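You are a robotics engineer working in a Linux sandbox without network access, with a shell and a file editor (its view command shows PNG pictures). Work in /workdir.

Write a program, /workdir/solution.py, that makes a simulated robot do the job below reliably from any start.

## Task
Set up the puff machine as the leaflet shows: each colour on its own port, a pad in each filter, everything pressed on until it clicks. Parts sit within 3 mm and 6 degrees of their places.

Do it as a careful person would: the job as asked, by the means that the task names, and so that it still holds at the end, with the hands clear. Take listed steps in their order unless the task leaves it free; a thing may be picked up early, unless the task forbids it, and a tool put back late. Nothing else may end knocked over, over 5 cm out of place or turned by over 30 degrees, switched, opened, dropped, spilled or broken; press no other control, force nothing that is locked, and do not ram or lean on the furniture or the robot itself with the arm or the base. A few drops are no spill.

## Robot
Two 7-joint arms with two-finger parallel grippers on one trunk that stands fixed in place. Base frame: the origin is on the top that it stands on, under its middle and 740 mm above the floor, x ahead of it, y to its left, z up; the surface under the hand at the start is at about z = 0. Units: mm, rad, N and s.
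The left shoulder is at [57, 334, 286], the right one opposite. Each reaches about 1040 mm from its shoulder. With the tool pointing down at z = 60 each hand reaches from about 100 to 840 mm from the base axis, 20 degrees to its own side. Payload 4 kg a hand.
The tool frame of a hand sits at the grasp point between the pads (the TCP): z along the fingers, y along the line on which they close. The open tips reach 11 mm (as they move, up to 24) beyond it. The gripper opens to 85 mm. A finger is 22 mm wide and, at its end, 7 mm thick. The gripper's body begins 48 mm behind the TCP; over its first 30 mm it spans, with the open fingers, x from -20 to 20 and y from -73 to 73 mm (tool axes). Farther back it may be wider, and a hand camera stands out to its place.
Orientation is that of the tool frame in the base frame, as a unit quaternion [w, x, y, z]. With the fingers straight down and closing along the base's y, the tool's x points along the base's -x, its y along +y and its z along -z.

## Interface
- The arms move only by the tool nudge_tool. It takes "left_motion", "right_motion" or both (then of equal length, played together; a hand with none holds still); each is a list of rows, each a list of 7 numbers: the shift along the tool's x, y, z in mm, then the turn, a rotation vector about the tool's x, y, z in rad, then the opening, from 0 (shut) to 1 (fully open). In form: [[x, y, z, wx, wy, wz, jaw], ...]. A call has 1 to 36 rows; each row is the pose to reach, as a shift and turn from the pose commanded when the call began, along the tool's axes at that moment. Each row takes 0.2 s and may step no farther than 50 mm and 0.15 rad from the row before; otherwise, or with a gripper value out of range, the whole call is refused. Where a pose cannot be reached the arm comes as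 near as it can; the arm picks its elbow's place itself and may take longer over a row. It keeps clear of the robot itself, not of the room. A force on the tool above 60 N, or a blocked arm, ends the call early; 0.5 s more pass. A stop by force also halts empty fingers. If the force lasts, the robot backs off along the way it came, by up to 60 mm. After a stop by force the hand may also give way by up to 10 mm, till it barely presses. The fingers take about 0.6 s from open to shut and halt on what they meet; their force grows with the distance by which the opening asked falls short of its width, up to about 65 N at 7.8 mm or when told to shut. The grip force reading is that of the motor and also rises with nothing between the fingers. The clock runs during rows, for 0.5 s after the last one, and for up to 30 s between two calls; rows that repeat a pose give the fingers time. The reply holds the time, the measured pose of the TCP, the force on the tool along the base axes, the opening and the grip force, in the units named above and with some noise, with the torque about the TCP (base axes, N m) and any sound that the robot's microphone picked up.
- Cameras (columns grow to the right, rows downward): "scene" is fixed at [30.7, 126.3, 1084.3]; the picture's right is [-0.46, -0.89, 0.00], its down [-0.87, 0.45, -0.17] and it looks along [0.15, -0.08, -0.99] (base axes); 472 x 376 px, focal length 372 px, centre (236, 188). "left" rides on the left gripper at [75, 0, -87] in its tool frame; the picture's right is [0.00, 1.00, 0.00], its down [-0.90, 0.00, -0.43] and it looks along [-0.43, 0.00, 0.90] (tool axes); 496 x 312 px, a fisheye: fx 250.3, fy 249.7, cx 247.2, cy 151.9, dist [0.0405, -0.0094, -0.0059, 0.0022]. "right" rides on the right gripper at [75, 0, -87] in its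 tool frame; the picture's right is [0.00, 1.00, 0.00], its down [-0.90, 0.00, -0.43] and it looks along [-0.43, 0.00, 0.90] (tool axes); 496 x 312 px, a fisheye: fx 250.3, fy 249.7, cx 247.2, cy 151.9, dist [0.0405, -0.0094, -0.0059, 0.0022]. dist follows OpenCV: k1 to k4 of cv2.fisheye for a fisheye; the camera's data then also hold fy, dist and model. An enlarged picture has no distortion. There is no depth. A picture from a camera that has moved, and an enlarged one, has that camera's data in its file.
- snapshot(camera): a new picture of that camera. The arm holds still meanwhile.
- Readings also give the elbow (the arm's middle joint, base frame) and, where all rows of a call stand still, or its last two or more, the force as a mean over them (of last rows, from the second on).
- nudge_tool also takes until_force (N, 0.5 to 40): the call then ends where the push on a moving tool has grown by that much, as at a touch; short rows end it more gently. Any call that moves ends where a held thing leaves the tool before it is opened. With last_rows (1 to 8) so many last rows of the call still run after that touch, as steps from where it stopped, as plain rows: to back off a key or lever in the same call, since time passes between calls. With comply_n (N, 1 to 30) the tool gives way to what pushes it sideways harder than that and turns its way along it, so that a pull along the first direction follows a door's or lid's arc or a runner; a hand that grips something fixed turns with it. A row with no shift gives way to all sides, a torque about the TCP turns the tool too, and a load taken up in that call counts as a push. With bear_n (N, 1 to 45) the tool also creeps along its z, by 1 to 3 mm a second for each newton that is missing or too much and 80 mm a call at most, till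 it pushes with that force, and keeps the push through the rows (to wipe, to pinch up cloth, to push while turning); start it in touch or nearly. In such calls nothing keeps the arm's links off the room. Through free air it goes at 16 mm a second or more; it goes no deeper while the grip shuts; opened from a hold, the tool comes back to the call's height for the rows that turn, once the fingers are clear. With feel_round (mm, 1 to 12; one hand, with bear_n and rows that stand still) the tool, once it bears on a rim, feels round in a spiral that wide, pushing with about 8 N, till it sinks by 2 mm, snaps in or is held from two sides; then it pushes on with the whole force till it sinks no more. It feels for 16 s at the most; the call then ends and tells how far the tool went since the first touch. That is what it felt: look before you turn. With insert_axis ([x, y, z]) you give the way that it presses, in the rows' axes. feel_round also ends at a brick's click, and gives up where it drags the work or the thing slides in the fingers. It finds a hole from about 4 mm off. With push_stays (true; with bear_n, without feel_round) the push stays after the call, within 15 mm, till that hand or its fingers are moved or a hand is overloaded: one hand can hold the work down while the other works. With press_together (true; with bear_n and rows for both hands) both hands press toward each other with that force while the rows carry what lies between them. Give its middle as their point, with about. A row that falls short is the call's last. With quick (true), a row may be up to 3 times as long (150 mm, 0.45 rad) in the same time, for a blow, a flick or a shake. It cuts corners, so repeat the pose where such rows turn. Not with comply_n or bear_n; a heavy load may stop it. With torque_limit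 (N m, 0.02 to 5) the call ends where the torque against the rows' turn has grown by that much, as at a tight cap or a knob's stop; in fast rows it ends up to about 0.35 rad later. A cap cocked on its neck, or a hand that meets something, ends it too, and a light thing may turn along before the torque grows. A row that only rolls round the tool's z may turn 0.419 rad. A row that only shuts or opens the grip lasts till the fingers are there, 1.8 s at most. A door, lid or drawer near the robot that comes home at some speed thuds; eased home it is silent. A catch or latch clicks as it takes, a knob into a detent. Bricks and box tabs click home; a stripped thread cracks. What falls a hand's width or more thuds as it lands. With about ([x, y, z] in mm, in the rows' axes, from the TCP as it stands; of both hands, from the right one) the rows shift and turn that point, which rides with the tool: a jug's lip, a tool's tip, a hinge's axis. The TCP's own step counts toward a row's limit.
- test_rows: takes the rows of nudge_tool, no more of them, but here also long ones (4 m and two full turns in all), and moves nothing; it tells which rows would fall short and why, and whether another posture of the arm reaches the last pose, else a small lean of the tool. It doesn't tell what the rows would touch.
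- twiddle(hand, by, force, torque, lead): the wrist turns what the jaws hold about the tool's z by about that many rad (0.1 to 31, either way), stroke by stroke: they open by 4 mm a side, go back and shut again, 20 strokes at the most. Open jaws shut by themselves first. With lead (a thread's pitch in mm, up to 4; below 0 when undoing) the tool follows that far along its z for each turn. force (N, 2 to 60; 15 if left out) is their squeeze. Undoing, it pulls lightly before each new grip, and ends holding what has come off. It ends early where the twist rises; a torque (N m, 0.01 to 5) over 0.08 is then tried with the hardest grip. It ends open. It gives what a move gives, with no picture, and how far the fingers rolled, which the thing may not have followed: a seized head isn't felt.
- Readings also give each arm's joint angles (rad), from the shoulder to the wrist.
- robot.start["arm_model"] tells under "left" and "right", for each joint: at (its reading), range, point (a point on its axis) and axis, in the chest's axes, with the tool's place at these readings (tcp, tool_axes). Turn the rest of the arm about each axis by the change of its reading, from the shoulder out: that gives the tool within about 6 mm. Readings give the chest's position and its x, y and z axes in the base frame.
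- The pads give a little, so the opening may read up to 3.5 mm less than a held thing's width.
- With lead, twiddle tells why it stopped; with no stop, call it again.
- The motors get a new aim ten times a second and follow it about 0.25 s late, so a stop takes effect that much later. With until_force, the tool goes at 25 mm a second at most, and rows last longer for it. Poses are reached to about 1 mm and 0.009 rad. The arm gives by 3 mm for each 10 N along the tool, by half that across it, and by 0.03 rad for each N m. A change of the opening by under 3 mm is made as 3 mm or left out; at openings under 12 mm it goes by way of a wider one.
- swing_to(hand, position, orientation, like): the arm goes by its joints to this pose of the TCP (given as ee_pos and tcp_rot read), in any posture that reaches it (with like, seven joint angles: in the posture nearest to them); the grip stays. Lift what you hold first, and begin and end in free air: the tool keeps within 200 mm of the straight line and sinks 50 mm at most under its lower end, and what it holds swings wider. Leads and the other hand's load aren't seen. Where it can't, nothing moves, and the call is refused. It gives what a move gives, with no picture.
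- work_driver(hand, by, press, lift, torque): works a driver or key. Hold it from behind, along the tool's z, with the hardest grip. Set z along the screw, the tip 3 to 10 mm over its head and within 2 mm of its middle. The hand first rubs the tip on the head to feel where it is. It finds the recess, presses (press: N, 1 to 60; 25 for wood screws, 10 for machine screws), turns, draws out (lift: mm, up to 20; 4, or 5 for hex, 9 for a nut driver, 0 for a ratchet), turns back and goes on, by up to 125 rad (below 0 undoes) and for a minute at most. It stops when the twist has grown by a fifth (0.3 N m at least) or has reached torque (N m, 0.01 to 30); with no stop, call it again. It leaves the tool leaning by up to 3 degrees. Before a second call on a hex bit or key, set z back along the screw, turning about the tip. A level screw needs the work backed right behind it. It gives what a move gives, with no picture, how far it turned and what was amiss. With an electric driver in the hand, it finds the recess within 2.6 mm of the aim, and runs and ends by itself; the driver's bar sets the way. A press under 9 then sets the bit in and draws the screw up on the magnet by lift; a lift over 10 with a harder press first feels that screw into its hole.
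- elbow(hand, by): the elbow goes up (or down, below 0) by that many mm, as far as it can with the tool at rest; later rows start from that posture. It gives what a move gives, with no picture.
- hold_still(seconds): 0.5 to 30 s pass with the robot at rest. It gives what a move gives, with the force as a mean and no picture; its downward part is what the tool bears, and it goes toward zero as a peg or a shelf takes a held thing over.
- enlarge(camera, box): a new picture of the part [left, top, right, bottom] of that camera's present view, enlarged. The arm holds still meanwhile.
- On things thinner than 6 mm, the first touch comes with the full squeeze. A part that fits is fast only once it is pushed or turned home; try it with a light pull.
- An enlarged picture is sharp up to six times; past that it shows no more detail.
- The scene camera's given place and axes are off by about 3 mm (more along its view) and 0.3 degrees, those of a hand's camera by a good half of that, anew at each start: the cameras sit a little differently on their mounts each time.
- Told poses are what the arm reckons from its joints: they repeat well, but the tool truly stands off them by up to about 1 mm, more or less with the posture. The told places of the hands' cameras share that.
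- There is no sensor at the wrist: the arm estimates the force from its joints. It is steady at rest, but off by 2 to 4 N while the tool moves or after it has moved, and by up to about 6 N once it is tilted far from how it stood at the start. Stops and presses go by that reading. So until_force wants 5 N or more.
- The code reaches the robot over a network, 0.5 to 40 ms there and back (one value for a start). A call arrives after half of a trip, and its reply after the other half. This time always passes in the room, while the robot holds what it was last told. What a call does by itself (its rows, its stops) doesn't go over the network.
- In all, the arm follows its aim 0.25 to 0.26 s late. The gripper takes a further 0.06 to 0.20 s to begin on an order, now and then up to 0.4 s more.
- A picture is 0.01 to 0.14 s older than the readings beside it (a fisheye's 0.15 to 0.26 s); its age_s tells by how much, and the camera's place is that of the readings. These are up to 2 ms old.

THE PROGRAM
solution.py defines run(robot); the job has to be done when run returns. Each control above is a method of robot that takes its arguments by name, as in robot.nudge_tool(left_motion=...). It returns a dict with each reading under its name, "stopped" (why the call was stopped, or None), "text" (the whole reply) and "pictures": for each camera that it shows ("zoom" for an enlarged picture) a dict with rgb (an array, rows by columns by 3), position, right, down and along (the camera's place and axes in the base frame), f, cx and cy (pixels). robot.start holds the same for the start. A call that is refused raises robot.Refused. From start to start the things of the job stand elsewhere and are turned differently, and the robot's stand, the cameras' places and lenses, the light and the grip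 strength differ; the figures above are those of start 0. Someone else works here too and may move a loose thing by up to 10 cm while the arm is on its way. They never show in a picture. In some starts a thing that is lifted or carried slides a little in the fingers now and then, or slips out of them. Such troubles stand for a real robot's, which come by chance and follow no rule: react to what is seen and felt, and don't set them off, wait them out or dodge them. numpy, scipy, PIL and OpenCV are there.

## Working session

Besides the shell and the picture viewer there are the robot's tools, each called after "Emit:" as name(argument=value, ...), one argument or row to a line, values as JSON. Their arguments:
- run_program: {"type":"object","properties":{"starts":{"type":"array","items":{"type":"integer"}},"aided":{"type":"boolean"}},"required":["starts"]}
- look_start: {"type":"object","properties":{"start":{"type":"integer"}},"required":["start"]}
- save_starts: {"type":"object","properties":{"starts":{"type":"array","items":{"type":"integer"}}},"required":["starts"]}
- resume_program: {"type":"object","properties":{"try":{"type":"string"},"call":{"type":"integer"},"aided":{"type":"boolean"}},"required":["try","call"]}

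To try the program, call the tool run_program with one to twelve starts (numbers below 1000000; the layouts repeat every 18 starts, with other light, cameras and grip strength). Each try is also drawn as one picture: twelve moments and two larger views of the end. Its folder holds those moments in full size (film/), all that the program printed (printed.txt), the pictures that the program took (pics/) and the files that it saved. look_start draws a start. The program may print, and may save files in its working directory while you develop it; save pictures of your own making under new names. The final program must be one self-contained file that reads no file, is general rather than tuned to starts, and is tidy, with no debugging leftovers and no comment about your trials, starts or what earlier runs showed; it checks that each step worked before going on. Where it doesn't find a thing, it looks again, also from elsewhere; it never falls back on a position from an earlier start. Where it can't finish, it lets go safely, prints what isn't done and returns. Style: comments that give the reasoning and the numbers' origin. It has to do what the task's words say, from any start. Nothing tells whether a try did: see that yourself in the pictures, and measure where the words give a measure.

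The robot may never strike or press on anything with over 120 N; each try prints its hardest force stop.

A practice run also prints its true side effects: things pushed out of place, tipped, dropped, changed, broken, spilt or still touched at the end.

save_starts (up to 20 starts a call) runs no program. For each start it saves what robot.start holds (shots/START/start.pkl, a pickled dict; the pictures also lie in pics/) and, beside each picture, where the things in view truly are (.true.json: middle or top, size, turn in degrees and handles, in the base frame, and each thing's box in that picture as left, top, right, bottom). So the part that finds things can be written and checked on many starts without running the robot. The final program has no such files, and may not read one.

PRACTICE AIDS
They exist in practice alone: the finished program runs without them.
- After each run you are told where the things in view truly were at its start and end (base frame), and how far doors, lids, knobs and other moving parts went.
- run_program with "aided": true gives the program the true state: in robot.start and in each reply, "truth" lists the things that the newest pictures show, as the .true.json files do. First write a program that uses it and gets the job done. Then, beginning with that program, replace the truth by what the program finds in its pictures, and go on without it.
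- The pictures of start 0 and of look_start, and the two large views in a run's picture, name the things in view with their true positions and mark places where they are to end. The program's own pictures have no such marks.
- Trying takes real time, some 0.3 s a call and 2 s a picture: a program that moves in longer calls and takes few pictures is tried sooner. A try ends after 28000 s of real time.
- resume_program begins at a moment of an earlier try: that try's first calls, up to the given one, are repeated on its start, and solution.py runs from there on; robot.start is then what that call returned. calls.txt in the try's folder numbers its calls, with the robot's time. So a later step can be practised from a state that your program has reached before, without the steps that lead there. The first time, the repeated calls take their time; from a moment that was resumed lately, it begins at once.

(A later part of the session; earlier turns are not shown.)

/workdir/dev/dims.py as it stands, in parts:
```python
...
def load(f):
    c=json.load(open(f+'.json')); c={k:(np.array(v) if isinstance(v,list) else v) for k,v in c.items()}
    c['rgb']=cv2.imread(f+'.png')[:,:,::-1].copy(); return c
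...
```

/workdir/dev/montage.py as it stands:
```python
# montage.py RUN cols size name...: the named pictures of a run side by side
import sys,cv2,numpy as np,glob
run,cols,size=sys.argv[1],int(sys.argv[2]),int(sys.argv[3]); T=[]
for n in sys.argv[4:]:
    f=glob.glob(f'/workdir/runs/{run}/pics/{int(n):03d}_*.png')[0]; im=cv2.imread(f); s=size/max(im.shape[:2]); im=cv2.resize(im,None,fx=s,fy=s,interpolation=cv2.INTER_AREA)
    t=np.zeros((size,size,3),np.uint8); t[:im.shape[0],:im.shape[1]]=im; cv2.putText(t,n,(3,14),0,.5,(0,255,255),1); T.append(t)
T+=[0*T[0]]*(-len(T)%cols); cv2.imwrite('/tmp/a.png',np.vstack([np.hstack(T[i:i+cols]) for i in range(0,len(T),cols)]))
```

View /tmp/a.png

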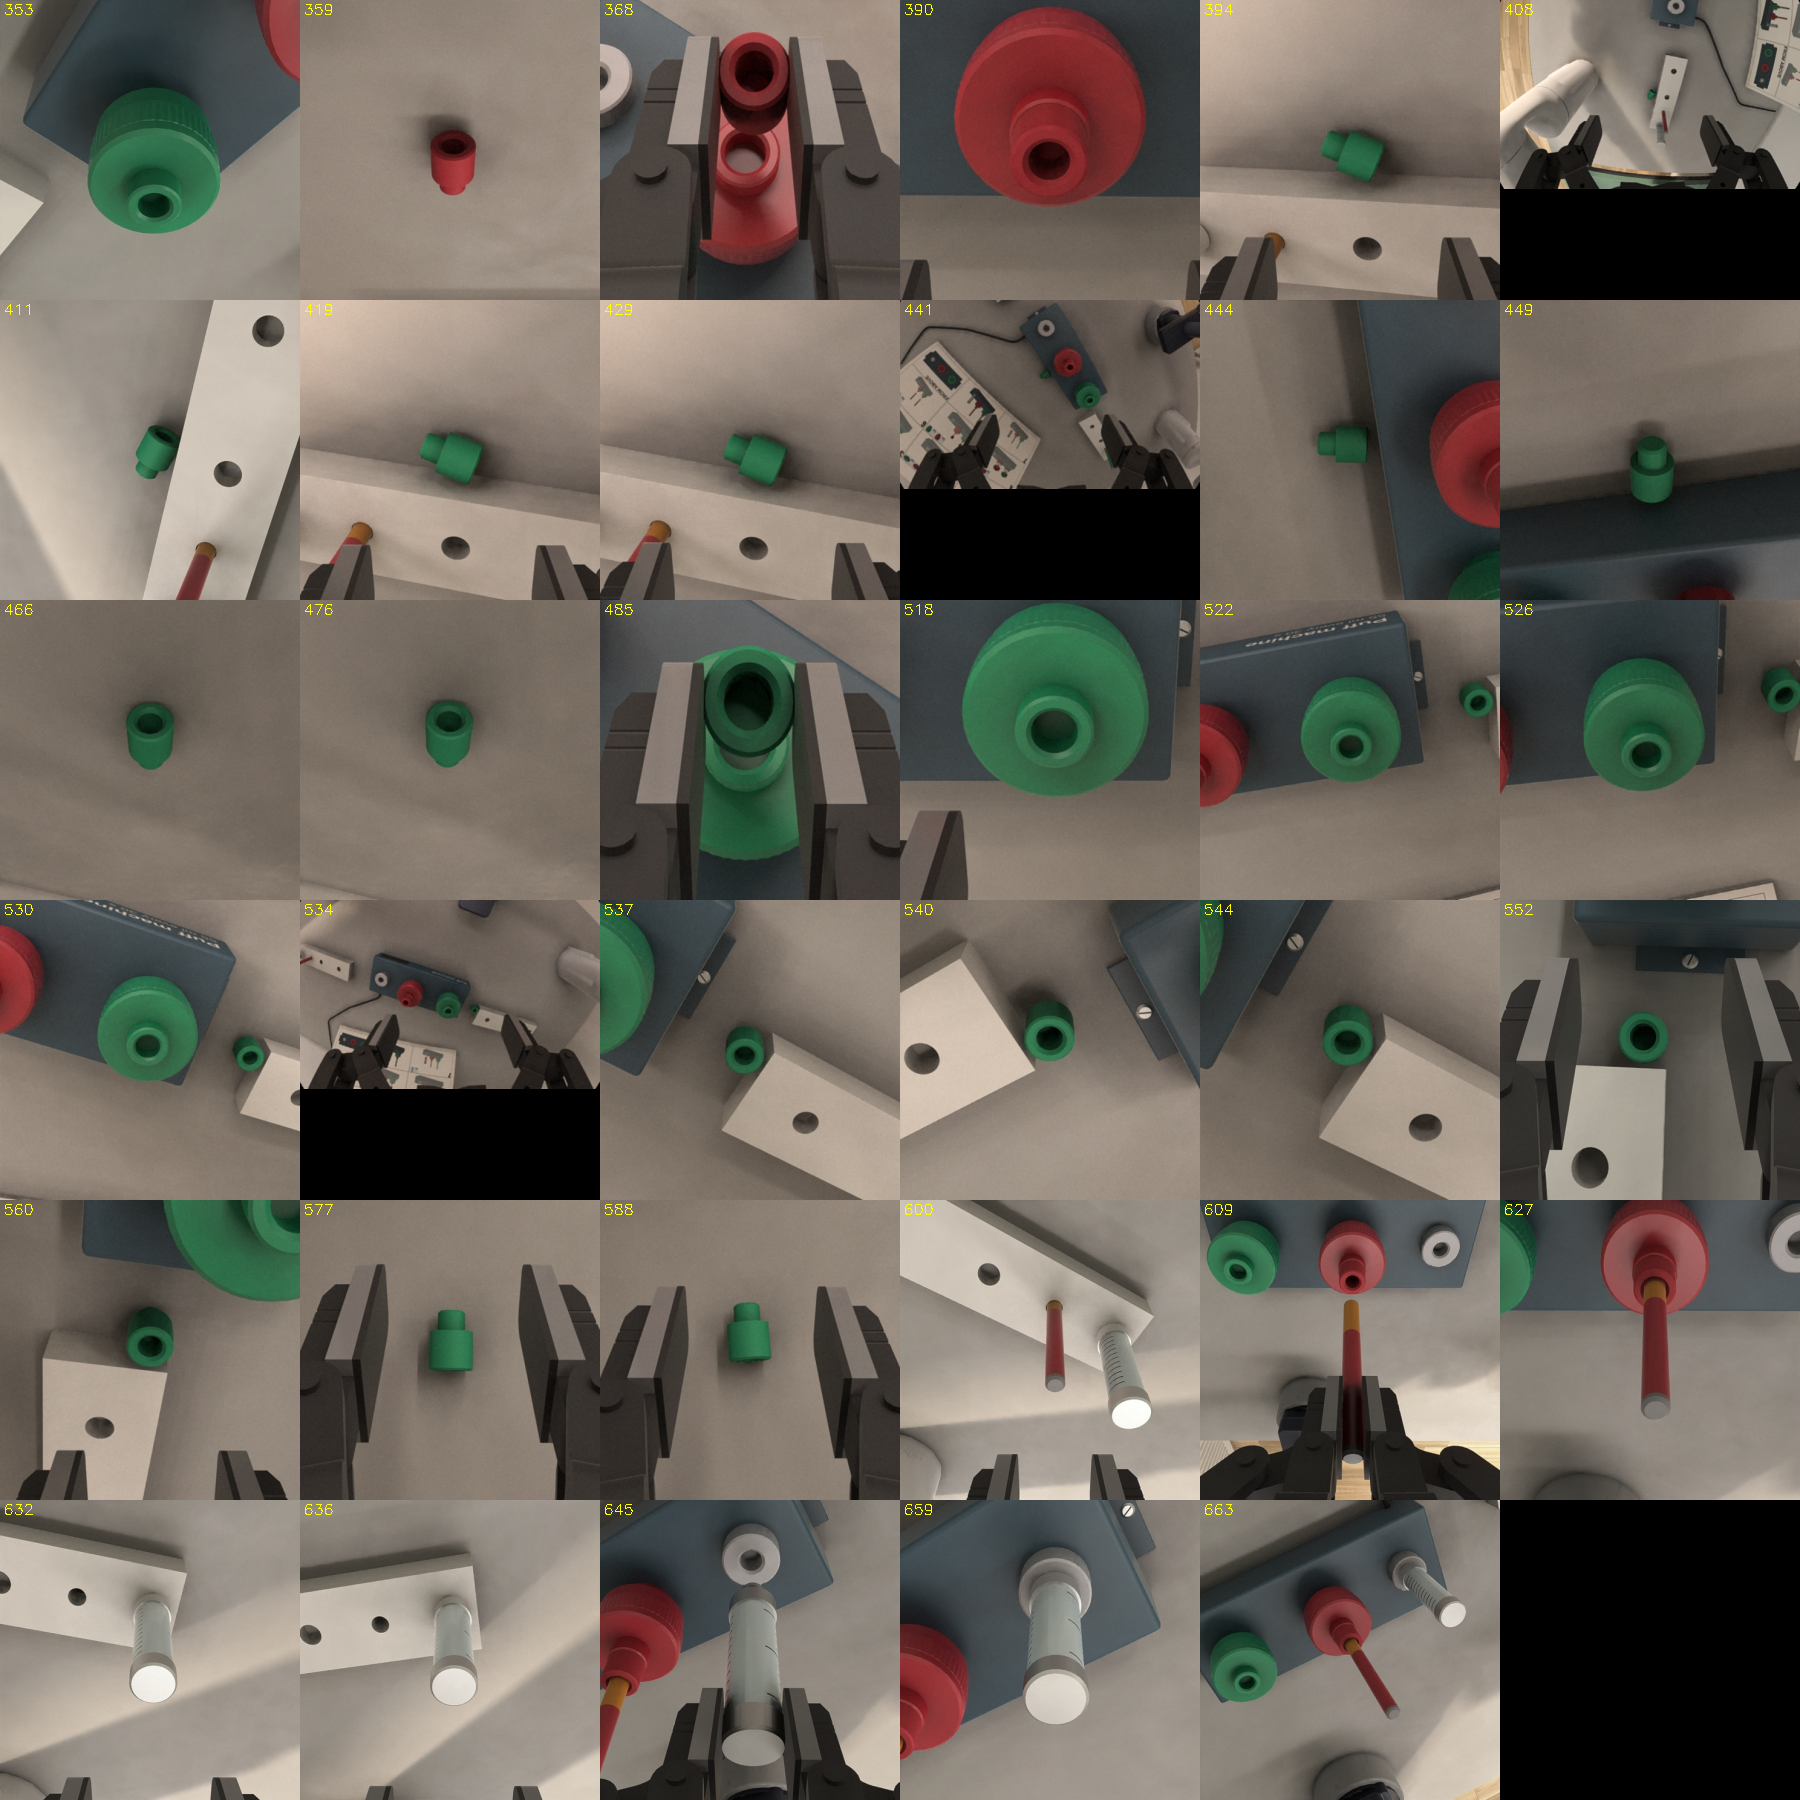

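```bash
cd /workdir; paste <(grep -E "enlarge|snapshot" runs/031_start9001/calls.txt) <(ls runs/031_start9001/pics | grep png | tail -n +4) | tail -40; sed -n '415,450p' runs/031_start9001/calls.txt; cat dev/x_log.py dev/x_run.py dev/build.py; ls runs/028* | head -30
```

```text
262 574.1 s enlarge	304_zoom.png
271 588.2 s enlarge	314_zoom.png
283 600.0 s enlarge	326_zoom.png
289 613.5 s enlarge	333_zoom.png
298 630.0 s enlarge	342_zoom.png
309 640.4 s enlarge	353_zoom.png
314 651.2 s enlarge	359_zoom.png
323 670.5 s enlarge	368_zoom.png
344 696.3 s enlarge	390_zoom.png
348 703.5 s enlarge	394_zoom.png
361 734.8 s snapshot	408_right.png
364 737.3 s enlarge	411_zoom.png
371 764.7 s enlarge	419_zoom.png
381 781.5 s enlarge	429_zoom.png
392 804.4 s snapshot	441_left.png
395 808.0 s enlarge	444_zoom.png
400 819.6 s enlarge	449_zoom.png
416 854.1 s enlarge	466_zoom.png
426 867.5 s enlarge	476_zoom.png
435 884.8 s enlarge	485_zoom.png
467 914.7 s enlarge	518_zoom.png
471 921.5 s enlarge	522_zoom.png
475 929.9 s enlarge	526_zoom.png
479 937.4 s enlarge	530_zoom.png
482 941.1 s snapshot	534_left.png
485 944.7 s enlarge	537_zoom.png
488 965.7 s enlarge	540_zoom.png
492 986.1 s enlarge	544_zoom.png
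499 1024.4 s enlarge	552_zoom.png
506 1065.4 s enlarge	560_zoom.png
523 1097.0 s enlarge	577_zoom.png
533 1111.1 s enlarge	588_zoom.png
545 1134.2 s enlarge	600_zoom.png
554 1148.5 s enlarge	609_zoom.png
572 1163.8 s enlarge	627_zoom.png
576 1169.4 s enlarge	632_zoom.png
580 1174.1 s enlarge	636_zoom.png
589 1186.9 s enlarge	645_zoom.png
603 1199.2 s enlarge	659_zoom.png
607 1203.3 s enlarge	663_zoom.png
415 854.1 s hold_still
416 854.1 s enlarge
417 856.7 s nudge_tool
418 860.1 s nudge_tool
419 861.0 s nudge_tool
420 862.1 s nudge_tool
421 863.0 s nudge_tool
422 864.6 s nudge_tool
423 865.7 s nudge_tool
424 866.4 s nudge_tool
425 867.5 s hold_still
426 867.5 s enlarge
427 870.1 s nudge_tool
428 873.5 s nudge_tool
429 874.4 s nudge_tool
430 875.3 s nudge_tool
431 876.6 s nudge_tool
432 877.9 s nudge_tool
433 883.7 s nudge_tool
434 884.8 s hold_still
435 884.8 s enlarge
436 885.7 s nudge_tool
437 887.5 s nudge_tool
438 888.7 s nudge_tool
439 889.4 s nudge_tool
440 890.2 s nudge_tool
441 890.9 s nudge_tool
442 891.6 s nudge_tool
443 892.4 s nudge_tool
444 893.7 s nudge_tool
445 895.2 s nudge_tool
446 896.4 s nudge_tool
447 898.8 s nudge_tool
448 899.5 s nudge_tool
449 900.7 s nudge_tool
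450 901.5 s nudge_tool

class Recorder:
    """dev: logs replies for offline replay"""
    def __init__(s,robot):
        s.r=robot; s.start=robot.start; s.Refused=robot.Refused; s.log=[s.strip(robot.start)]; s.truth={}; s.states=[]; s.see(robot.start)
    def see(s,r):
        T=r.get('truth',[]); names={t['name'] for t in T if t['name'] not in ('filter pad','parts block')}
        s.truth={k:v for k,v in s.truth.items() if k[0] not in names}
        for t in T: s.truth[(t['name'],tuple(t['centre']))]=t
    def strip(s,r):
        r=dict(r); r['pictures']={k:{a:b for a,b in p.items() if a!='rgb'} for k,p in r.get('pictures',{}).items()}; return r
    def __getattr__(s,n):
        def f(**k):
            try: r=getattr(s.r,n)(**k)
            except s.Refused as e:
                print('REFUSED',n,e); s.log.append({'refused':str(e),'control':n}); raise
            s.log.append({**s.strip(r),'control':n,'args':k}); s.see(r)
            if r.get('stopped') and not k.get('until_force') and not k.get('feel_round'): print('   stop:',len(s.log)-1,r['stopped'][:110])
            return r
        return f
    def save(s):
        import pickle; pickle.dump(s.log,open('log.pkl','wb')); pickle.dump(s.states,open('states.pkl','wb'))
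def truth_of(rec,th):
    name={'cup':'filter cup','cover':'filter cover'}.get(th.kind,th.kind); name={'pad':'filter pad','flow tube':'flow tube'}.get(th.kind,f'{th.colour} {name}')
    T=[t for t in rec.truth.values() if t['name']==name]
    return min(T,key=lambda t:apart(t['centre'],th.middle)) if T else None
def against(rec,th):
    t=truth_of(rec,th); s=f'{th} q{th.quality:.2f} tilt {np.degrees(th.tilt):.0f}'
    return s+(f"/{t['tilt']} d{(th.middle-t['centre']).round(1).tolist()}" if t else f' at {th.middle.round(1).tolist()}')

def trace(job,rec):
    import time
    def wrap(name,after):
        f=getattr(job,name)
        def g(*a,**k):
            k0=len(rec.log); r=f(*a,**k); after(r,k0,*a); return r
        setattr(job,name,g)
    def slant(p): return round(np.degrees(np.arctan2(p.axis[0],-p.axis[2])),1)
    def lean(axes): return round(np.degrees(np.arccos(min(-axes[2,2],1))))
    wrap('measure',lambda r,k0,*a: print(f'  [{k0}] seen',against(rec,r),file=LOG))
    wrap('take',lambda h,k0,*a: print(f'  [{k0}] took {h.load} {h.side} slant {slant(h.load)} lean {lean(h.pose[1])} gap {h.gap} open {a[1].opening:.0f} cost {a[1].cost:.1f} foot {h.load.foot.round(1)}',file=LOG))
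    def ml(r,k0,h,v,*a):
        held=h.load.carried(*h.pose); print(f'  [{k0}] load slant {slant(h.load)} foot {h.load.foot.round(1)} gap {h.gap}',against(rec,held),file=LOG)
    wrap('measure_load',ml)
    def aim(s,k0,h,c,*a):
        foot=s.position+s.axes@h.load.foot; print(f'  [{k0}] aim lean {lean(s.axes)} socket-port {(foot-job.stacks[c][0].foot)[:2].round(1)}',file=LOG); job._st=s
    wrap('aim',aim)
    def curve(k0,h):
        z=job._st.position if h.load else np.array([0,0,job._deep+4])
        return ' '.join(f"{r[h.side+'_ee_pos'][2]-z[2]:.1f}:{r[h.side+'_force'][2]:.0f}({r[h.side+'_force'][0]:.0f},{r[h.side+'_force'][1]:.0f})"+('*' if 'snap' in r['text'] else '') for r in rec.log[k0:] if 'clock' in r)
    def ins(r,k0,h,*a):
        for k in range(k0,len(rec.log)):
            r=rec.log[k]; ar=r.get('args',{})
            if ar.get('until_force') or ar.get('feel_round'): print(f"  [{k}] {'feel' if ar.get('feel_round') else 'touch'} at",(np.array(r[h.side+'_ee_pos'])-job._st.position).round(1),r['stopped'] if ar.get('feel_round') else '',file=LOG)
    wrap('insert',ins)
    _s=job.stance
    wrap('press',lambda r,k0,h,*a: setattr(job,'_deep',a[1]) or print(f'  [{k0}] press',curve(k0-2,h),file=LOG))
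    wrap('inspect',lambda r,k0,*a: print(f'  [{k0}] inspect',a[0].snapped,(truth_of(rec,job.seat(a[1],a[2])) or {}).get('centre'),file=LOG))
    wrap('set_down',lambda r,k0,*a: print(f'[{k0}] set down {job.loose[-1]} at {job.loose[-1].middle.round()}'))
    wrap('search',lambda r,k0,*a: print(f'[{k0}..{len(rec.log)}] search',a[:2]))
    def sv(r,k0):
        print('cams',[h.camera_error.round(4).tolist() for h in job.hands],[f.kind for f in job.fixtures],{c:s[0].foot.round(1).tolist() for c,s in job.stacks.items()},file=LOG)
        k=job.indoors@job.table_axes; print('table',(np.array([k.min(0),k.max(0)])@job.table_axes.T)[:,:2].round().tolist(),'rests',[round(a[0],1) for a in job.rests.values()],file=LOG)
        for th in job.loose: print('  ',against(rec,th),file=LOG)
    wrap('survey',sv)
    wrap('attempt',lambda r,k0,*a: print(f'[{k0}..{len(rec.log)}] done',a,'t',job.hands[0].readings['clock'],file=LOG))
    th=lambda t:(t.kind,t.colour,t.foot.copy(),t.axis.copy(),t.quality)
    def snap(name):
        f=getattr(job,name)
        def g(*a,**k):
            rec.states.append(dict(name=name,k=len(rec.log),args=[th(x) if isinstance(x,Thing) else x.side if isinstance(x,Hand) else x if isinstance(x,str) else None for x in a],
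                fix=[(x.kind,x.place,x.size) for x in job.fixtures],loose=[th(t) for t in job.loose],stacks={c:[th(t) for t in s] for c,s in job.stacks.items()},indoors=job.indoors,axes=job.table_axes,
                rests=list(job.rests.values()),readings={a:b for a,b in job.hands[0].readings.items() if a not in('pictures','arm_model','truth','text')},cams=[(h.camera_error,h.colour_cast) for h in job.hands],bias=[h.bias for h in job.hands],
                loads=[(h.load and th(h.load),h.opening,h.hold and (th(h.hold.part),h.hold.width,h.hold.opening,h.hold.gap,h.hold.cost,h.hold.fitting)) for h in job.hands],last_seen=dict(job.last_seen)))
            try: return f(*a,**k)
            except FAULTS as e:
                if not isinstance(e,Trouble): import traceback; traceback.print_exc(file=LOG); print('FAULT',repr(e))
                if name in('attempt','clear_away','recover'):
                    print(f'[..{len(rec.log)}] TROUBLE',e,file=LOG); rec.troubles.append(str(e)[:25])
                    if len(rec.troubles)>LIMIT or rec.troubles[-4:]==[rec.troubles[-1]]*4: raise Abort(e)
                raise
        setattr(job,name,g)
    for n in('attempt','clear_away','measure','measure_load','inspect','recover','search','aim'): snap(n)

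class Abort(Exception): pass
LIMIT=13
_run=run
def run(robot):
    import time
    global LOG,Job
    LOG=open('trace.txt','w')
    rec=Recorder(robot); job=Job(rec); t=time.process_time(); trace(job,rec)
    rec.troubles=[]
    Job=lambda r: job
    try: _run(rec)
    except Abort as e: print('ABORTED',e)
    finally:
        rec.save(); print('cpu',round(time.process_time()-t),'snaps',sum('snap' in r.get('text','') for r in rec.log),'swings',sum(r.get('control')=='swing_to' for r in rec.log)); LOG.close()
import sys,glob
# build.py [extra dev files]: joins src/*.py (and the extras) into solution.py
parts=[open(f).read() for f in sorted(glob.glob('/workdir/src/*.py'))]+[open(f).read() for f in sys.argv[1:]]
open('/workdir/solution.py','w').write(''.join(parts))
runs/028_start6018:
calls.txt
film
film.png
log.pkl
pics
printed.txt
solution.py
states.pkl
trace.txt

runs/028_start6026:
calls.txt
film
film.png
log.pkl
pics
printed.txt
solution.py
states.pkl
trace.txt
```

```bash
cd /workdir; cat > /tmp/gaps.py <<'E'
import pickle,glob,numpy as np
for f in sorted(glob.glob('runs/02[0-8]_*/log.pkl')):
    L=pickle.load(open(f,'rb')); out=[]
    for k,r in enumerate(L):
        if r.get('control')=='nudge_tool' and 'args' in r:
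            for side in('left','right'):
                m=r['args'].get(side+'_motion')
                if m and len(m)==1 and not any(m[0][:6]) and 12<m[0][6]*85<26 and 'clock' in L[k-1] and L[k-1][side+'_finger_gap']>m[0][6]*85+5:
                    nx=[(q[side+'_finger_gap'],q[side+'_grip_force']) for q in L[k+1:k+3] if 'clock' in q]
                    out.append(f"{m[0][6]*85:.0f}>{r[side+'_finger_gap']}/{r[side+'_grip_force']:.0f},{nx[-1][0]}/{nx[-1][1]:.0f}")
    print(f.split('/')[1],' '.join(out))
E
python /tmp/gaps.py
```

```text
020_start1 14>16.3/13,16.3/13 14>16.3/17,16.3/17 14>16.3/13,16.3/13 23>25.6/9,25.6/10 14>16.3/14,16.3/15
020_start13 14>16.0/14,16.0/14 14>16.4/10,16.4/10
020_start17 14>16.4/12,16.4/12 14>16.8/11,16.8/12
020_start2 23>24.5/10,24.1/10 19>21.2/15,21.2/14 14>15.1/27,14.0/0 14>15.8/13,15.8/14 14>15.8/17,15.8/17
020_start6 14>16.1/12,16.1/12 14>16.4/13,16.4/13
020_start8 14>16.3/15,16.3/14 23>25.3/9,25.3/9 14>16.1/14,16.1/13
021_start0 14>16.0/14,16.0/15 14>16.4/13,16.4/13 14>13.7/0,85.1/0 14>16.4/12,16.4/11
021_start4 19>21.3/13,21.3/14 14>16.0/14,16.0/14 14>14.3/0,85.1/0 14>16.5/11,16.5/12 14>16.0/12,16.0/12 14>14.0/0,85.1/0 14>16.0/12,16.0/13
021_start7 
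021_start9 14>16.4/11,16.4/11 14>16.0/11,16.0/11 14>16.0/10,16.0/11
022_start10 14>16.4/12,16.4/12 14>16.4/10,16.4/11
022_start11 19>21.7/14,21.7/15 14>16.7/10,16.7/11 14>16.3/12,16.3/12
022_start12 14>16.4/15,16.4/15 14>16.4/16,16.4/16 14>16.4/14,16.4/15
022_start14 14>16.6/11,16.6/11 14>16.6/9,16.6/9
022_start15 19>21.2/14,20.8/16 14>13.2/47,35.2/0 14>16.0/13,16.0/13 14>16.0/16,16.0/16
022_start16 23>25.5/8,25.5/8 14>16.7/9,16.7/9 14>16.7/9,16.7/9
022_start17 14>16.4/12,16.4/11 14>16.8/11,16.8/10
022_start7 14>16.4/13,16.4/12 14>16.0/14,16.0/14
022_start9 14>16.4/12,16.4/12 14>16.0/11,16.0/10 14>16.0/11,16.0/11
023_start12 14>16.4/16,16.4/15 14>16.4/15,16.4/15 14>16.4/15,16.4/14 14>13.6/0,85.2/0 19>21.6/18,21.6/16 14>16.4/14,16.4/15
023_start16 23>25.5/8,25.5/8 14>17.1/8,16.7/10 14>14.1/0,85.1/0 14>17.1/9,17.1/9 14>16.3/11,16.3/11 14>16.7/8,16.7/9
023_start7 14>16.0/14,16.0/14 14>13.7/0,85.2/0 14>16.4/13,16.4/13 14>16.4/13,16.4/12 14>14.0/0,85.2/0 23>25.2/10,25.2/10 14>16.4/11,16.4/12 25>25.6/0,25.6/0
023_start9 14>16.4/12,16.4/11 14>16.0/11,16.0/11 14>16.0/11,16.0/11 25>25.6/0,25.2/0
025_start12 14>16.4/16,16.4/15 14>16.4/15,16.4/15 14>16.4/15,16.4/14
025_start16 23>25.5/8,25.5/8 14>17.1/8,17.1/9 14>16.7/11,16.7/10 14>17.1/9,17.1/9 14>16.3/10,16.3/10
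025_start7 14>16.0/14,16.4/13 14>16.0/14,16.0/14 25>25.6/0,25.6/0
025_start908 14>15.9/13,15.9/12 23>24.3/7,24.3/8 14>15.9/11,15.9/10 25>25.1/0,25.1/0
028_start6018 14>16.9/10,16.9/10 14>16.9/9,16.9/9 14>16.9/9,16.9/10
028_start6026 14>16.6/13,16.6/12 14>16.3/13,16.3/12
```

```bash
cd /workdir; cat > /tmp/g2.py <<'E'
import pickle,glob,numpy as np
for f,lo,hi in (('runs/022_start15/log.pkl',13.1,13.3),('runs/020_start2/log.pkl',15.0,15.2)):
    L=pickle.load(open(f,'rb'))
    for k,r in enumerate(L):
        for side in('left','right'):
            if 'clock' in r and lo<r[side+'_finger_gap']<hi and r[side+'_grip_force']>20:
                for j in range(k-3,k+5):
                    q=L[j]; print(j,q['control'],q['clock'],q[side+'_ee_pos'],q[side+'_force'],q[side+'_finger_gap'],q[side+'_grip_force'],q['stopped'], [round(m[6]*85,1) for m in q['args'].get(side+'_motion',[])][:2])
                print(r['text'])
E
python /tmp/g2.py; grep -n -B6 -A6 "13.2" runs/022_start15/trace.txt | cut -c1-220 | head -60
```

```text
289 nudge_tool 477.5 [263.2, 237.1, 108.3] [0.8, -1.3, 2.4] 35.6 0.0 None [35.0]
290 nudge_tool 480.9 [263.3, 236.5, 35.7] [0.0, -1.5, 2.5] 35.6 0.1 None [35.0, 35.0]
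291 nudge_tool 481.7 [263.7, 236.5, 28.0] [0.7, -1.5, 2.2] 35.6 0.1 None [35.0]
292 nudge_tool 482.8 [263.8, 236.3, 28.3] [1.0, -1.6, 1.9] 13.2 46.8 None [14.0]
293 nudge_tool 483.8 [263.8, 236.3, 28.3] [0.7, -1.6, 1.5] 35.2 0.0 None [35.0]
294 nudge_tool 485.1 [263.7, 236.2, 88.6] [0.2, -1.8, -0.8] 35.2 0.0 None [35.0, 35.0]
295 nudge_tool 486.2 [263.6, 236.2, 88.1] [0.0, -1.8, -0.7] 35.2 0.0 None []
296 nudge_tool 490.1 [137.4, 531.2, 398.5] [1.3, -0.6, 0.9] 35.2 0.1 None [35.0, 35.0]
clock: 482.8
left_ee_pos: [263.8, 236.3, 28.3]
left_tcp_rot: [-0.099, 0.894, -0.365, -0.239]
left_force: [1.0, -1.6, 1.9]
left_mean force: [0.79, -1.64, 2.27]
left_torque: [0.11, -0.1, -0.11]
left_finger_gap: 13.2
left_grip_force: 46.8
left_joint angles: [0.639, 0.737, 0.094, 2.114, 0.07, 0.806, 0.161]
left_elbow: [289.9, 166.1, 597.1]
right_ee_pos: [136.7, -530.0, 399.7]
right_tcp_rot: [0.0, 0.983, 0.184, 0.001]
right_force: [3.3, 1.6, -0.5]
right_mean force: [3.19, 1.55, -0.46]
right_torque: [-0.16, 0.52, -0.03]
right_finger_gap: 56.4
right_grip_force: 0.1
right_joint angles: [-0.653, -0.278, 0.377, 1.773, 0.099, 1.627, 1.391]
right_elbow: [-33.1, -266.0, 691.0]
left joints allow a turn about the tool's z of: [4.363, -4.712]
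chest position: [0.0, 0.1, 285.7]
chest axes: [[1.0, 0.0, 0.0], [0.0, 1.0, 0.0], [0.0, 0.0, 1.0]]
341 nudge_tool 555.5 [327.5, 194.4, 107.9] [-0.7, -0.1, 3.3] 35.3 0.0 None [35.0]
342 nudge_tool 558.9 [327.1, 193.5, 35.9] [0.5, 0.4, 4.3] 35.3 0.0 None [35.0, 35.0]
343 nudge_tool 559.8 [327.6, 193.6, 27.6] [-0.3, 0.5, 4.7] 35.3 0.0 None [35.0]
344 nudge_tool 560.9 [327.2, 194.2, 27.6] [0.0, 0.3, 4.5] 15.1 27.2 None [14.0]
345 nudge_tool 561.9 [327.2, 194.2, 45.3] [0.4, 0.9, 1.5] 14.0 0.2 stopped in row 3 (left hand): the held thing left the tool; the commanded pose is now the measured one [14.0, 14.0]
346 nudge_tool 563.2 [327.1, 194.4, 105.2] [-0.3, 1.3, 0.9] 14.0 0.1 None [14.0, 14.0]
347 nudge_tool 564.5 [327.4, 194.7, 105.3] [-0.2, 1.2, 0.6] 85.3 0.0 None [85.0]
348 nudge_tool 569.3 [393.1, 104.4, 273.8] [-0.7, -0.3, 0.4] 85.3 0.1 None [85.0, 85.0]
clock: 560.9
left_ee_pos: [327.2, 194.2, 27.6]
left_tcp_rot: [0.174, 0.717, 0.648, -0.19]
left_force: [0.0, 0.3, 4.5]
left_mean force: [-0.04, 0.3, 4.7]
left_torque: [0.06, -0.27, 0.53]
left_finger_gap: 15.1
left_grip_force: 27.2
left_joint angles: [-0.218, 0.707, -0.201, 2.402, -1.267, 0.405, -0.154]
left_elbow: [325.2, 394.0, 606.1]
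right_ee_pos: [274.8, -329.7, 399.3]
right_tcp_rot: [0.001, 0.71, 0.705, 0.001]
right_force: [0.4, 0.0, 0.1]
right_mean force: [0.57, -0.2, 0.07]
right_torque: [0.02, 0.18, -0.01]
right_finger_gap: 68.4
right_grip_force: 0.0
right_joint angles: [0.11, -0.244, 0.08, 1.77, 0.019, 1.613, 1.532]
right_elbow: [-40.1, -347.1, 694.1]
left joints allow a turn about the tool's z of: [5.934, -2.967]
chest position: [-0.0, 0.2, 285.7]
chest axes: [[1.0, 0.0, 0.0], [0.0, 1.0, 0.0], [0.0, 0.0, 1.0]]
hardest press of base, trunk or arm so far: 32 N
10-   green cup q0.74 tilt 0/0 d[-1.4, -0.7, -0.5]
11-   green seal q0.90 tilt 90/90 d[-1.7, -0.9, -0.6]
12-   pad q0.81 tilt 0/0 d[-0.8, -0.4, 0.0]
13-   pad q0.83 tilt 0/0 d[-1.9, -0.7, 0.0]
14-  [129] seen red cup q0.82 tilt 0/0 d[0.4, -0.4, -0.5]
15-  [123] took red cup right slant -30.3 lean 30 gap 50.0 open 66 cost 3.2 foot [14.2  0.  29.8]
16:  [138] load slant -30.3 foot [13.2  0.4 31. ] gap 50.0 red cup q0.75 tilt 0/1 d[-0.6, 1.3, -0.9]
17-  [135] aim lean 30 socket-port [0.7 0.4]
18-  [141] press 17.2:0(-0,1) 4.2:-2(1,1) 4.2:2(-1,2) 4.2:7(-2,2) 4.2:12(-2,1) 3.3:16(-3,1) 0.5:14(-4,1) -0.6:16(-3,0)*
19-  [139] touch at [ 0.3 -0.2 17.2] 
20-  [140] touch at [-0.   0.4  4.2] 
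21-  [150] inspect red cup q0.83 tilt 0/0 d[0.4, 0.2, -0.8] [ 1.4  0.3 -0.6] [315.0, -8.0, 59.0]
22-[123..152] done ('cup', 'red') t 294.0
--
63-  [261] touch at [-0.4 -0.3  0.4] 
64-  [268] inspect green cover q0.81 tilt 0/0 d[-1.7, -0.5, -0.6] [-0.9 -0.3 -0.4] [315.0, 78.0, 83.0]
65-[245..270] done ('cover', 'green') t 444.0
66-  [274] seen red seal q0.87 tilt 90/90 d[-1.6, -0.9, 0.4]
67-  [270] took red seal left slant -60.7 lean 20 gap 20.8 open 41 cost 5.1 foot [ -0.6 -12.5  19.9]
68-  [289] seen red seal q0.82 tilt 90/90 d[-1.4, -0.9, 0.4]
69:[..294] TROUBLE the fingers shut to 13.2 mm on the red seal
70-  [302] seen red seal q0.81 tilt 90/90 d[0.3, 0.3, 0.4]
71-  [295] took red seal right slant -30.4 lean 60 gap 16.0 open 35 cost 5.5 foot [ 7.1  0.  39.4]
72-  [313] load slant -30.3 foot [ 7.1 -0.1 39.9] gap 16.0 red seal q0.56 tilt 0/0 d[0.4, -0.2, -0.4]
73-  [308] aim lean 30 socket-port [0.4 0.6]
74-  [314] touch at [-0.2 -0.1 14.3] 
75-  [315] touch at [ 0.4 -0.   4.8] 
```

```bash
cd /workdir; cat > solution.py <<'E'
def run(robot):
    s=robot.start
    side=min(('left','right'),key=lambda h:s[h+'_ee_pos'][2])
    print(side,s[side+'_ee_pos'],s[side+'_finger_gap'])
    def op(g):
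        r=robot.nudge_tool(**{side+'_motion':[[0,0,0,0,0,0,g/85]]}); return f"{r[side+'_finger_gap']}/{r[side+'_grip_force']:.0f}"
    for seq in ((35,14),(29,14),(25,14),(22.5,14),(35,17,14),(35,20,14),(35,16),(35,15),(35,12),(35,10)):
        out=[]
        for _ in range(8):
            out.append('>'.join([op(g) for g in seq][1:]))
        print(seq,' '.join(out))
    op(35)
E
```

```text
(no output)
```

Emit:
resume_program(
  try="031_start9001",
  call=420,
)

```text
start 9001: the program ran to its end; ended at 1046 s after 177 calls; force stops 0; side effects: none; picture: runs/032_start9001/film.png
truly, at the start (base frame, mm): filter pad middle [367.0, 121.0, 7.0], turned 73.0 degrees; filter pad middle [381.0, -150.0, 7.0], turned -52.0 degrees; green filter cup middle [262.0, 101.0, 15.0], turned 151.0 degrees; green filter cover middle [154.0, -447.0, 15.0], turned 128.0 degrees; green seal middle [248.0, -354.0, 10.0], turned 156.0 degrees; green e-cigarette middle [300.0, 270.0, 56.0], turned -90.0 degrees; red filter cup middle [367.0, -194.0, 15.0], turned 25.0 degrees; red filter cover middle [158.0, -12.0, 15.0], turned 11.0 degrees; red seal middle [361.0, 112.0, 23.0], turned 179.0 degrees; red e-cigarette middle [289.0, -392.0, 56.0], turned -92.0 degrees; flow tube middle [287.0, -437.0, 58.0], turned -92.0 degrees; puff machine leaflet middle [584.0, -68.0, 133.0], turned -82.0 degrees; parts block middle [290.0, -347.0, 12.0], turned -92.0 degrees; parts block middle [300.0, 225.0, 12.0], turned -90.0 degrees
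truly, at the end (base frame, mm): filter pad middle [265.0, 28.0, 75.0], turned 102.0 degrees; filter pad middle [265.0, -59.0, 75.0], turned -82.0 degrees; green filter cup middle [265.0, 28.0, 59.0], turned 89.0 degrees; green filter cover middle [265.0, 28.0, 83.0], turned 128.0 degrees; green seal middle [476.0, 310.0, 10.0], turned -76.0 degrees; green e-cigarette middle [300.0, 270.0, 56.0], turned -90.0 degrees; red filter cup middle [265.0, -58.0, 59.0], turned 40.0 degrees; red filter cover middle [265.0, -58.0, 83.0], turned 36.0 degrees; red seal middle [265.0, -58.0, 101.0], turned 56.0 degrees; red e-cigarette middle [289.0, -392.0, 56.0], turned -92.0 degrees; flow tube middle [287.0, -437.0, 58.0], turned -92.0 degrees; parts block middle [300.0, 225.0, 12.0], turned -90.0 degrees; puff machine leaflet middle [584.0, -68.0, 133.0], turned -82.0 degrees
left [458.1, 258.6, 26.1] 12.7
(35, 14) 14.8/36 16.4/11 16.0/11 16.4/12 15.5/14 16.0/13 13.2/46 13.2/44
(29, 14) 14.4/0 14.4/0 14.4/0 14.4/0 14.4/0 14.4/0 14.4/0 14.4/0
(25, 14) 14.4/0 14.4/0 14.4/0 14.4/0 14.4/0 14.4/0 14.4/0 14.4/0
(22.5, 14) 14.4/0 14.4/0 14.4/0 14.4/0 14.4/0 14.4/0 14.4/0 14.4/0
(35, 17, 14) 17.2/0>14.4/0 17.2/0>14.4/0 17.2/0>14.4/0 17.2/0>14.4/0 17.2/0>14.4/0 17.2/0>14.4/0 17.2/0>14.4/0 17.2/0>14.4/0
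(35, 20, 14) 20.4/0>14.4/0 20.4/0>14.4/0 20.4/0>14.4/0 20.4/0>14.4/0 20.4/0>14.4/0 20.4/0>14.4/0 20.4/0>14.4/0 20.4/0>14.4/0
(35, 16) 16.4/0 16.4/0 16.4/0 16.4/0 16.4/0 16.4/0 16.4/0 16.4/0
(35, 15) 15.3/0 15.3/0 15.3/0 15.3/0 15.3/0 15.3/0 15.3/0 15.3/0
(35, 12) 12.5/0 12.5/0 12.5/0 12.5/0 12.5/0 12.5/0 12.5/0 12.5/0
(35, 10) 10.4/0 10.4/0 10.4/0 10.4/0 10.4/0 10.4/0 10.4/0 9.9/0
```

```bash
cd /workdir; cat > solution.py <<'E'
def run(robot):
    s=robot.start
    side=min(('left','right'),key=lambda h:s[h+'_ee_pos'][2])
    print(side,s[side+'_ee_pos'],s[side+'_finger_gap'],s[side+'_grip_force'])
    def op(g):
        g=g if isinstance(g,list) else [g]
        r=robot.nudge_tool(**{side+'_motion':[[0,0,0,0,0,0,x/85] for x in g]}); return f"{r[side+'_finger_gap']}/{r[side+'_grip_force']:.0f}"
    for seq in ((35,17.5,14),(35,16),(35,20,14),(35,22.5,14),(25,14),(35,[23,20,17,14]),(35,15),(29,14)):
        out=[]
        for _ in range(6):
            out.append('>'.join([op(g) for g in seq][1:]))
        print(seq,' '.join(out))
    op(35)
E
```

```text
(no output)
```

Emit:
resume_program(
  try="031_start9001",
  call=420,
)

```text
start 9001: the program ran to its end; ended at 981 s after 115 calls; force stops 0; side effects: none; picture: runs/033_start9001/film.png
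truly, at the start (base frame, mm): filter pad middle [367.0, 121.0, 7.0], turned 73.0 degrees; filter pad middle [381.0, -150.0, 7.0], turned -52.0 degrees; green filter cup middle [262.0, 101.0, 15.0], turned 151.0 degrees; green filter cover middle [154.0, -447.0, 15.0], turned 128.0 degrees; green seal middle [248.0, -354.0, 10.0], turned 156.0 degrees; green e-cigarette middle [300.0, 270.0, 56.0], turned -90.0 degrees; red filter cup middle [367.0, -194.0, 15.0], turned 25.0 degrees; red filter cover middle [158.0, -12.0, 15.0], turned 11.0 degrees; red seal middle [361.0, 112.0, 23.0], turned 179.0 degrees; red e-cigarette middle [289.0, -392.0, 56.0], turned -92.0 degrees; flow tube middle [287.0, -437.0, 58.0], turned -92.0 degrees; puff machine leaflet middle [584.0, -68.0, 133.0], turned -82.0 degrees; parts block middle [290.0, -347.0, 12.0], turned -92.0 degrees; parts block middle [300.0, 225.0, 12.0], turned -90.0 degrees
truly, at the end (base frame, mm): green filter cup middle [265.0, 28.0, 59.0], turned 89.0 degrees; green filter cover middle [265.0, 28.0, 83.0], turned 128.0 degrees; green seal middle [482.0, 279.0, 9.0], turned 111.0 degrees; red filter cup middle [265.0, -58.0, 59.0], turned 40.0 degrees; red filter cover middle [265.0, -58.0, 83.0], turned 36.0 degrees; red seal middle [265.0, -58.0, 101.0], turned 56.0 degrees; red e-cigarette middle [289.0, -392.0, 56.0], turned -92.0 degrees; flow tube middle [287.0, -437.0, 58.0], turned -92.0 degrees; parts block middle [300.0, 225.0, 12.0], turned -90.0 degrees; puff machine leaflet middle [584.0, -68.0, 133.0], turned -82.0 degrees
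left [458.1, 258.6, 26.1] 12.7 47.1
(35, 17.5, 14) 18.3/1>13.2/45 18.3/2>13.2/47 18.3/2>13.2/49 18.1/3>16.4/12 18.3/2>13.2/45 18.3/2>13.6/44
(35, 16) 16.8/9 16.4/0 16.4/0 16.4/0 16.4/0 16.4/0
(35, 20, 14) 20.4/0>14.4/0 20.4/0>14.4/0 20.4/0>14.4/0 20.4/0>14.4/0 20.4/0>14.4/0 20.4/0>14.4/0
(35, 22.5, 14) 22.4/0>14.4/0 22.4/0>14.4/0 22.4/0>14.4/0 22.4/0>14.0/0 22.0/0>14.0/0 22.0/0>14.0/0
(25, 14) 14.0/0 14.0/0 14.0/0 14.0/0 14.0/0 14.0/0
(35, [23, 20, 17, 14]) 14.4/0 14.0/0 14.4/0 14.4/0 14.0/0 14.4/0
(35, 15) 15.3/0 15.3/0 15.3/0 15.3/0 15.3/0 15.3/0
(29, 14) 14.4/0 14.4/0 14.4/0 14.4/0 14.4/0 14.4/0
```

```bash
cd /workdir; cat > solution.py <<'E'
def run(robot):
    s=robot.start
    side=min(('left','right'),key=lambda h:s[h+'_ee_pos'][2])
    print(side,s[side+'_ee_pos'],s[side+'_finger_gap'],s[side+'_grip_force'])
    def op(g):
        if g==0: r=robot.hold_still(seconds=5)
        else: r=robot.nudge_tool(**{side+'_motion':[[0,0,0,0,0,0,g/85]]})
        return f"{r[side+'_finger_gap']}/{r[side+'_grip_force']:.0f}"
    for seq in ((17,0,14,0,17,0),(14,17.5,14,16.5,14,16,14,18),(35,17.5,14,17,0),(35,16,0),(35,16,0),(35,16,0),(35,15,0),(35,15,0)):
        print(seq,' '.join([op(g) for g in seq]))
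    op(35)
E
```

```text
(no output)
```

Emit:
resume_program(
  try="031_start9001",
  call=420,
)

```text
start 9001: the program ran to its end; ended at 942 s after 35 calls; force stops 0; side effects: none; picture: runs/034_start9001/film.png
truly, at the start (base frame, mm): filter pad middle [367.0, 121.0, 7.0], turned 73.0 degrees; filter pad middle [381.0, -150.0, 7.0], turned -52.0 degrees; green filter cup middle [262.0, 101.0, 15.0], turned 151.0 degrees; green filter cover middle [154.0, -447.0, 15.0], turned 128.0 degrees; green seal middle [248.0, -354.0, 10.0], turned 156.0 degrees; green e-cigarette middle [300.0, 270.0, 56.0], turned -90.0 degrees; red filter cup middle [367.0, -194.0, 15.0], turned 25.0 degrees; red filter cover middle [158.0, -12.0, 15.0], turned 11.0 degrees; red seal middle [361.0, 112.0, 23.0], turned 179.0 degrees; red e-cigarette middle [289.0, -392.0, 56.0], turned -92.0 degrees; flow tube middle [287.0, -437.0, 58.0], turned -92.0 degrees; puff machine leaflet middle [584.0, -68.0, 133.0], turned -82.0 degrees; parts block middle [290.0, -347.0, 12.0], turned -92.0 degrees; parts block middle [300.0, 225.0, 12.0], turned -90.0 degrees
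truly, at the end (base frame, mm): green filter cup middle [265.0, 28.0, 59.0], turned 89.0 degrees; green filter cover middle [265.0, 28.0, 83.0], turned 128.0 degrees; green seal middle [481.0, 278.0, 9.0], turned 110.0 degrees; red filter cup middle [265.0, -58.0, 59.0], turned 40.0 degrees; red filter cover middle [265.0, -58.0, 83.0], turned 36.0 degrees; red seal middle [265.0, -58.0, 101.0], turned 56.0 degrees; red e-cigarette middle [289.0, -392.0, 56.0], turned -92.0 degrees; flow tube middle [287.0, -437.0, 58.0], turned -92.0 degrees; parts block middle [300.0, 225.0, 12.0], turned -90.0 degrees; puff machine leaflet middle [584.0, -68.0, 133.0], turned -82.0 degrees
left [458.1, 258.6, 26.1] 12.7 47.1
(17, 0, 14, 0, 17, 0) 18.1/2 18.1/2 16.4/6 15.5/14 17.2/6 17.6/4
(14, 17.5, 14, 16.5, 14, 16, 14, 18) 12.7/45 18.1/3 16.4/10 17.6/5 16.0/13 16.8/8 16.0/12 18.8/1
(35, 17.5, 14, 17, 0) 35.6/0 18.1/2 16.4/8 16.4/11 16.4/12
(35, 16, 0) 35.6/0 17.2/7 17.2/7
(35, 16, 0) 34.9/0 17.6/7 17.6/6
(35, 16, 0) 34.9/0 17.6/6 17.6/6
(35, 15, 0) 34.9/0 14.8/0 14.8/0
(35, 15, 0) 34.9/0 14.8/0 14.8/0
```

```bash
cd /workdir; python dev/montage.py 031_start9001 2 600 368 485; cat runs/031_start9001/pics/368_zoom.json | head -c 600; echo; cat runs/031_start9001/pics/485_zoom.json | head -c 600; cat dev/bare.py
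```

```text
{"position": [309.6, -22.6, 265.7], "right": [-0.5718, 0.8205, 0.0019], "down": [0.6711, 0.4689, -0.5742], "along": [-0.472, -0.327, -0.8187], "f": 928.7, "cx": 248.7, "cy": -26.5, "age_s": 0.229}
{"position": [284.2, 45.2, 274.9], "right": [-0.5724, 0.8199, -0.0058], "down": [0.7741, 0.5381, -0.3335], "along": [-0.2703, -0.1953, -0.9427], "f": 1215.2, "cx": 238.6, "cy": -10.7, "age_s": 0.217}# views of a run without a log: bare_view(run,n,hand); the job comes from a logged run of the same layout
exec(open('/workdir/dev/state.py').read())
import json,glob
def bare_view(run,n,h,gap=66):
    f=glob.glob(f'/workdir/runs/{run}/pics/{n:03d}_*.png')[0]; p=json.load(open(f[:-3]+'json')); p={k:np.array(v) if isinstance(v,list) else v for k,v in p.items()}
    p['rgb']=cv2.imread(f)[...,::-1].copy(); ax=np.column_stack([p[k] for k in('right','down','along')])@CAMERA_AXES.T; ax=Rotation.from_matrix(ax); pos=p['position']-ax.as_matrix()@CAMERA
    x,y,z,w=ax.as_quat(); h.readings[h.side+'_ee_pos']=pos; h.readings[h.side+'_tcp_rot']=[w,x,y,z]; h.readings[h.side+'_finger_gap']=gap
    return View(p,h,h.solids_in_own_view()+ROBOT_BASE)
def say(t): return t and f'{t} {t.middle.round(1)} axis {t.axis.round(2)} tilt {np.degrees(t.tilt):.0f} bottom {t.bottom:.1f} q{t.quality:.2f}'
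```

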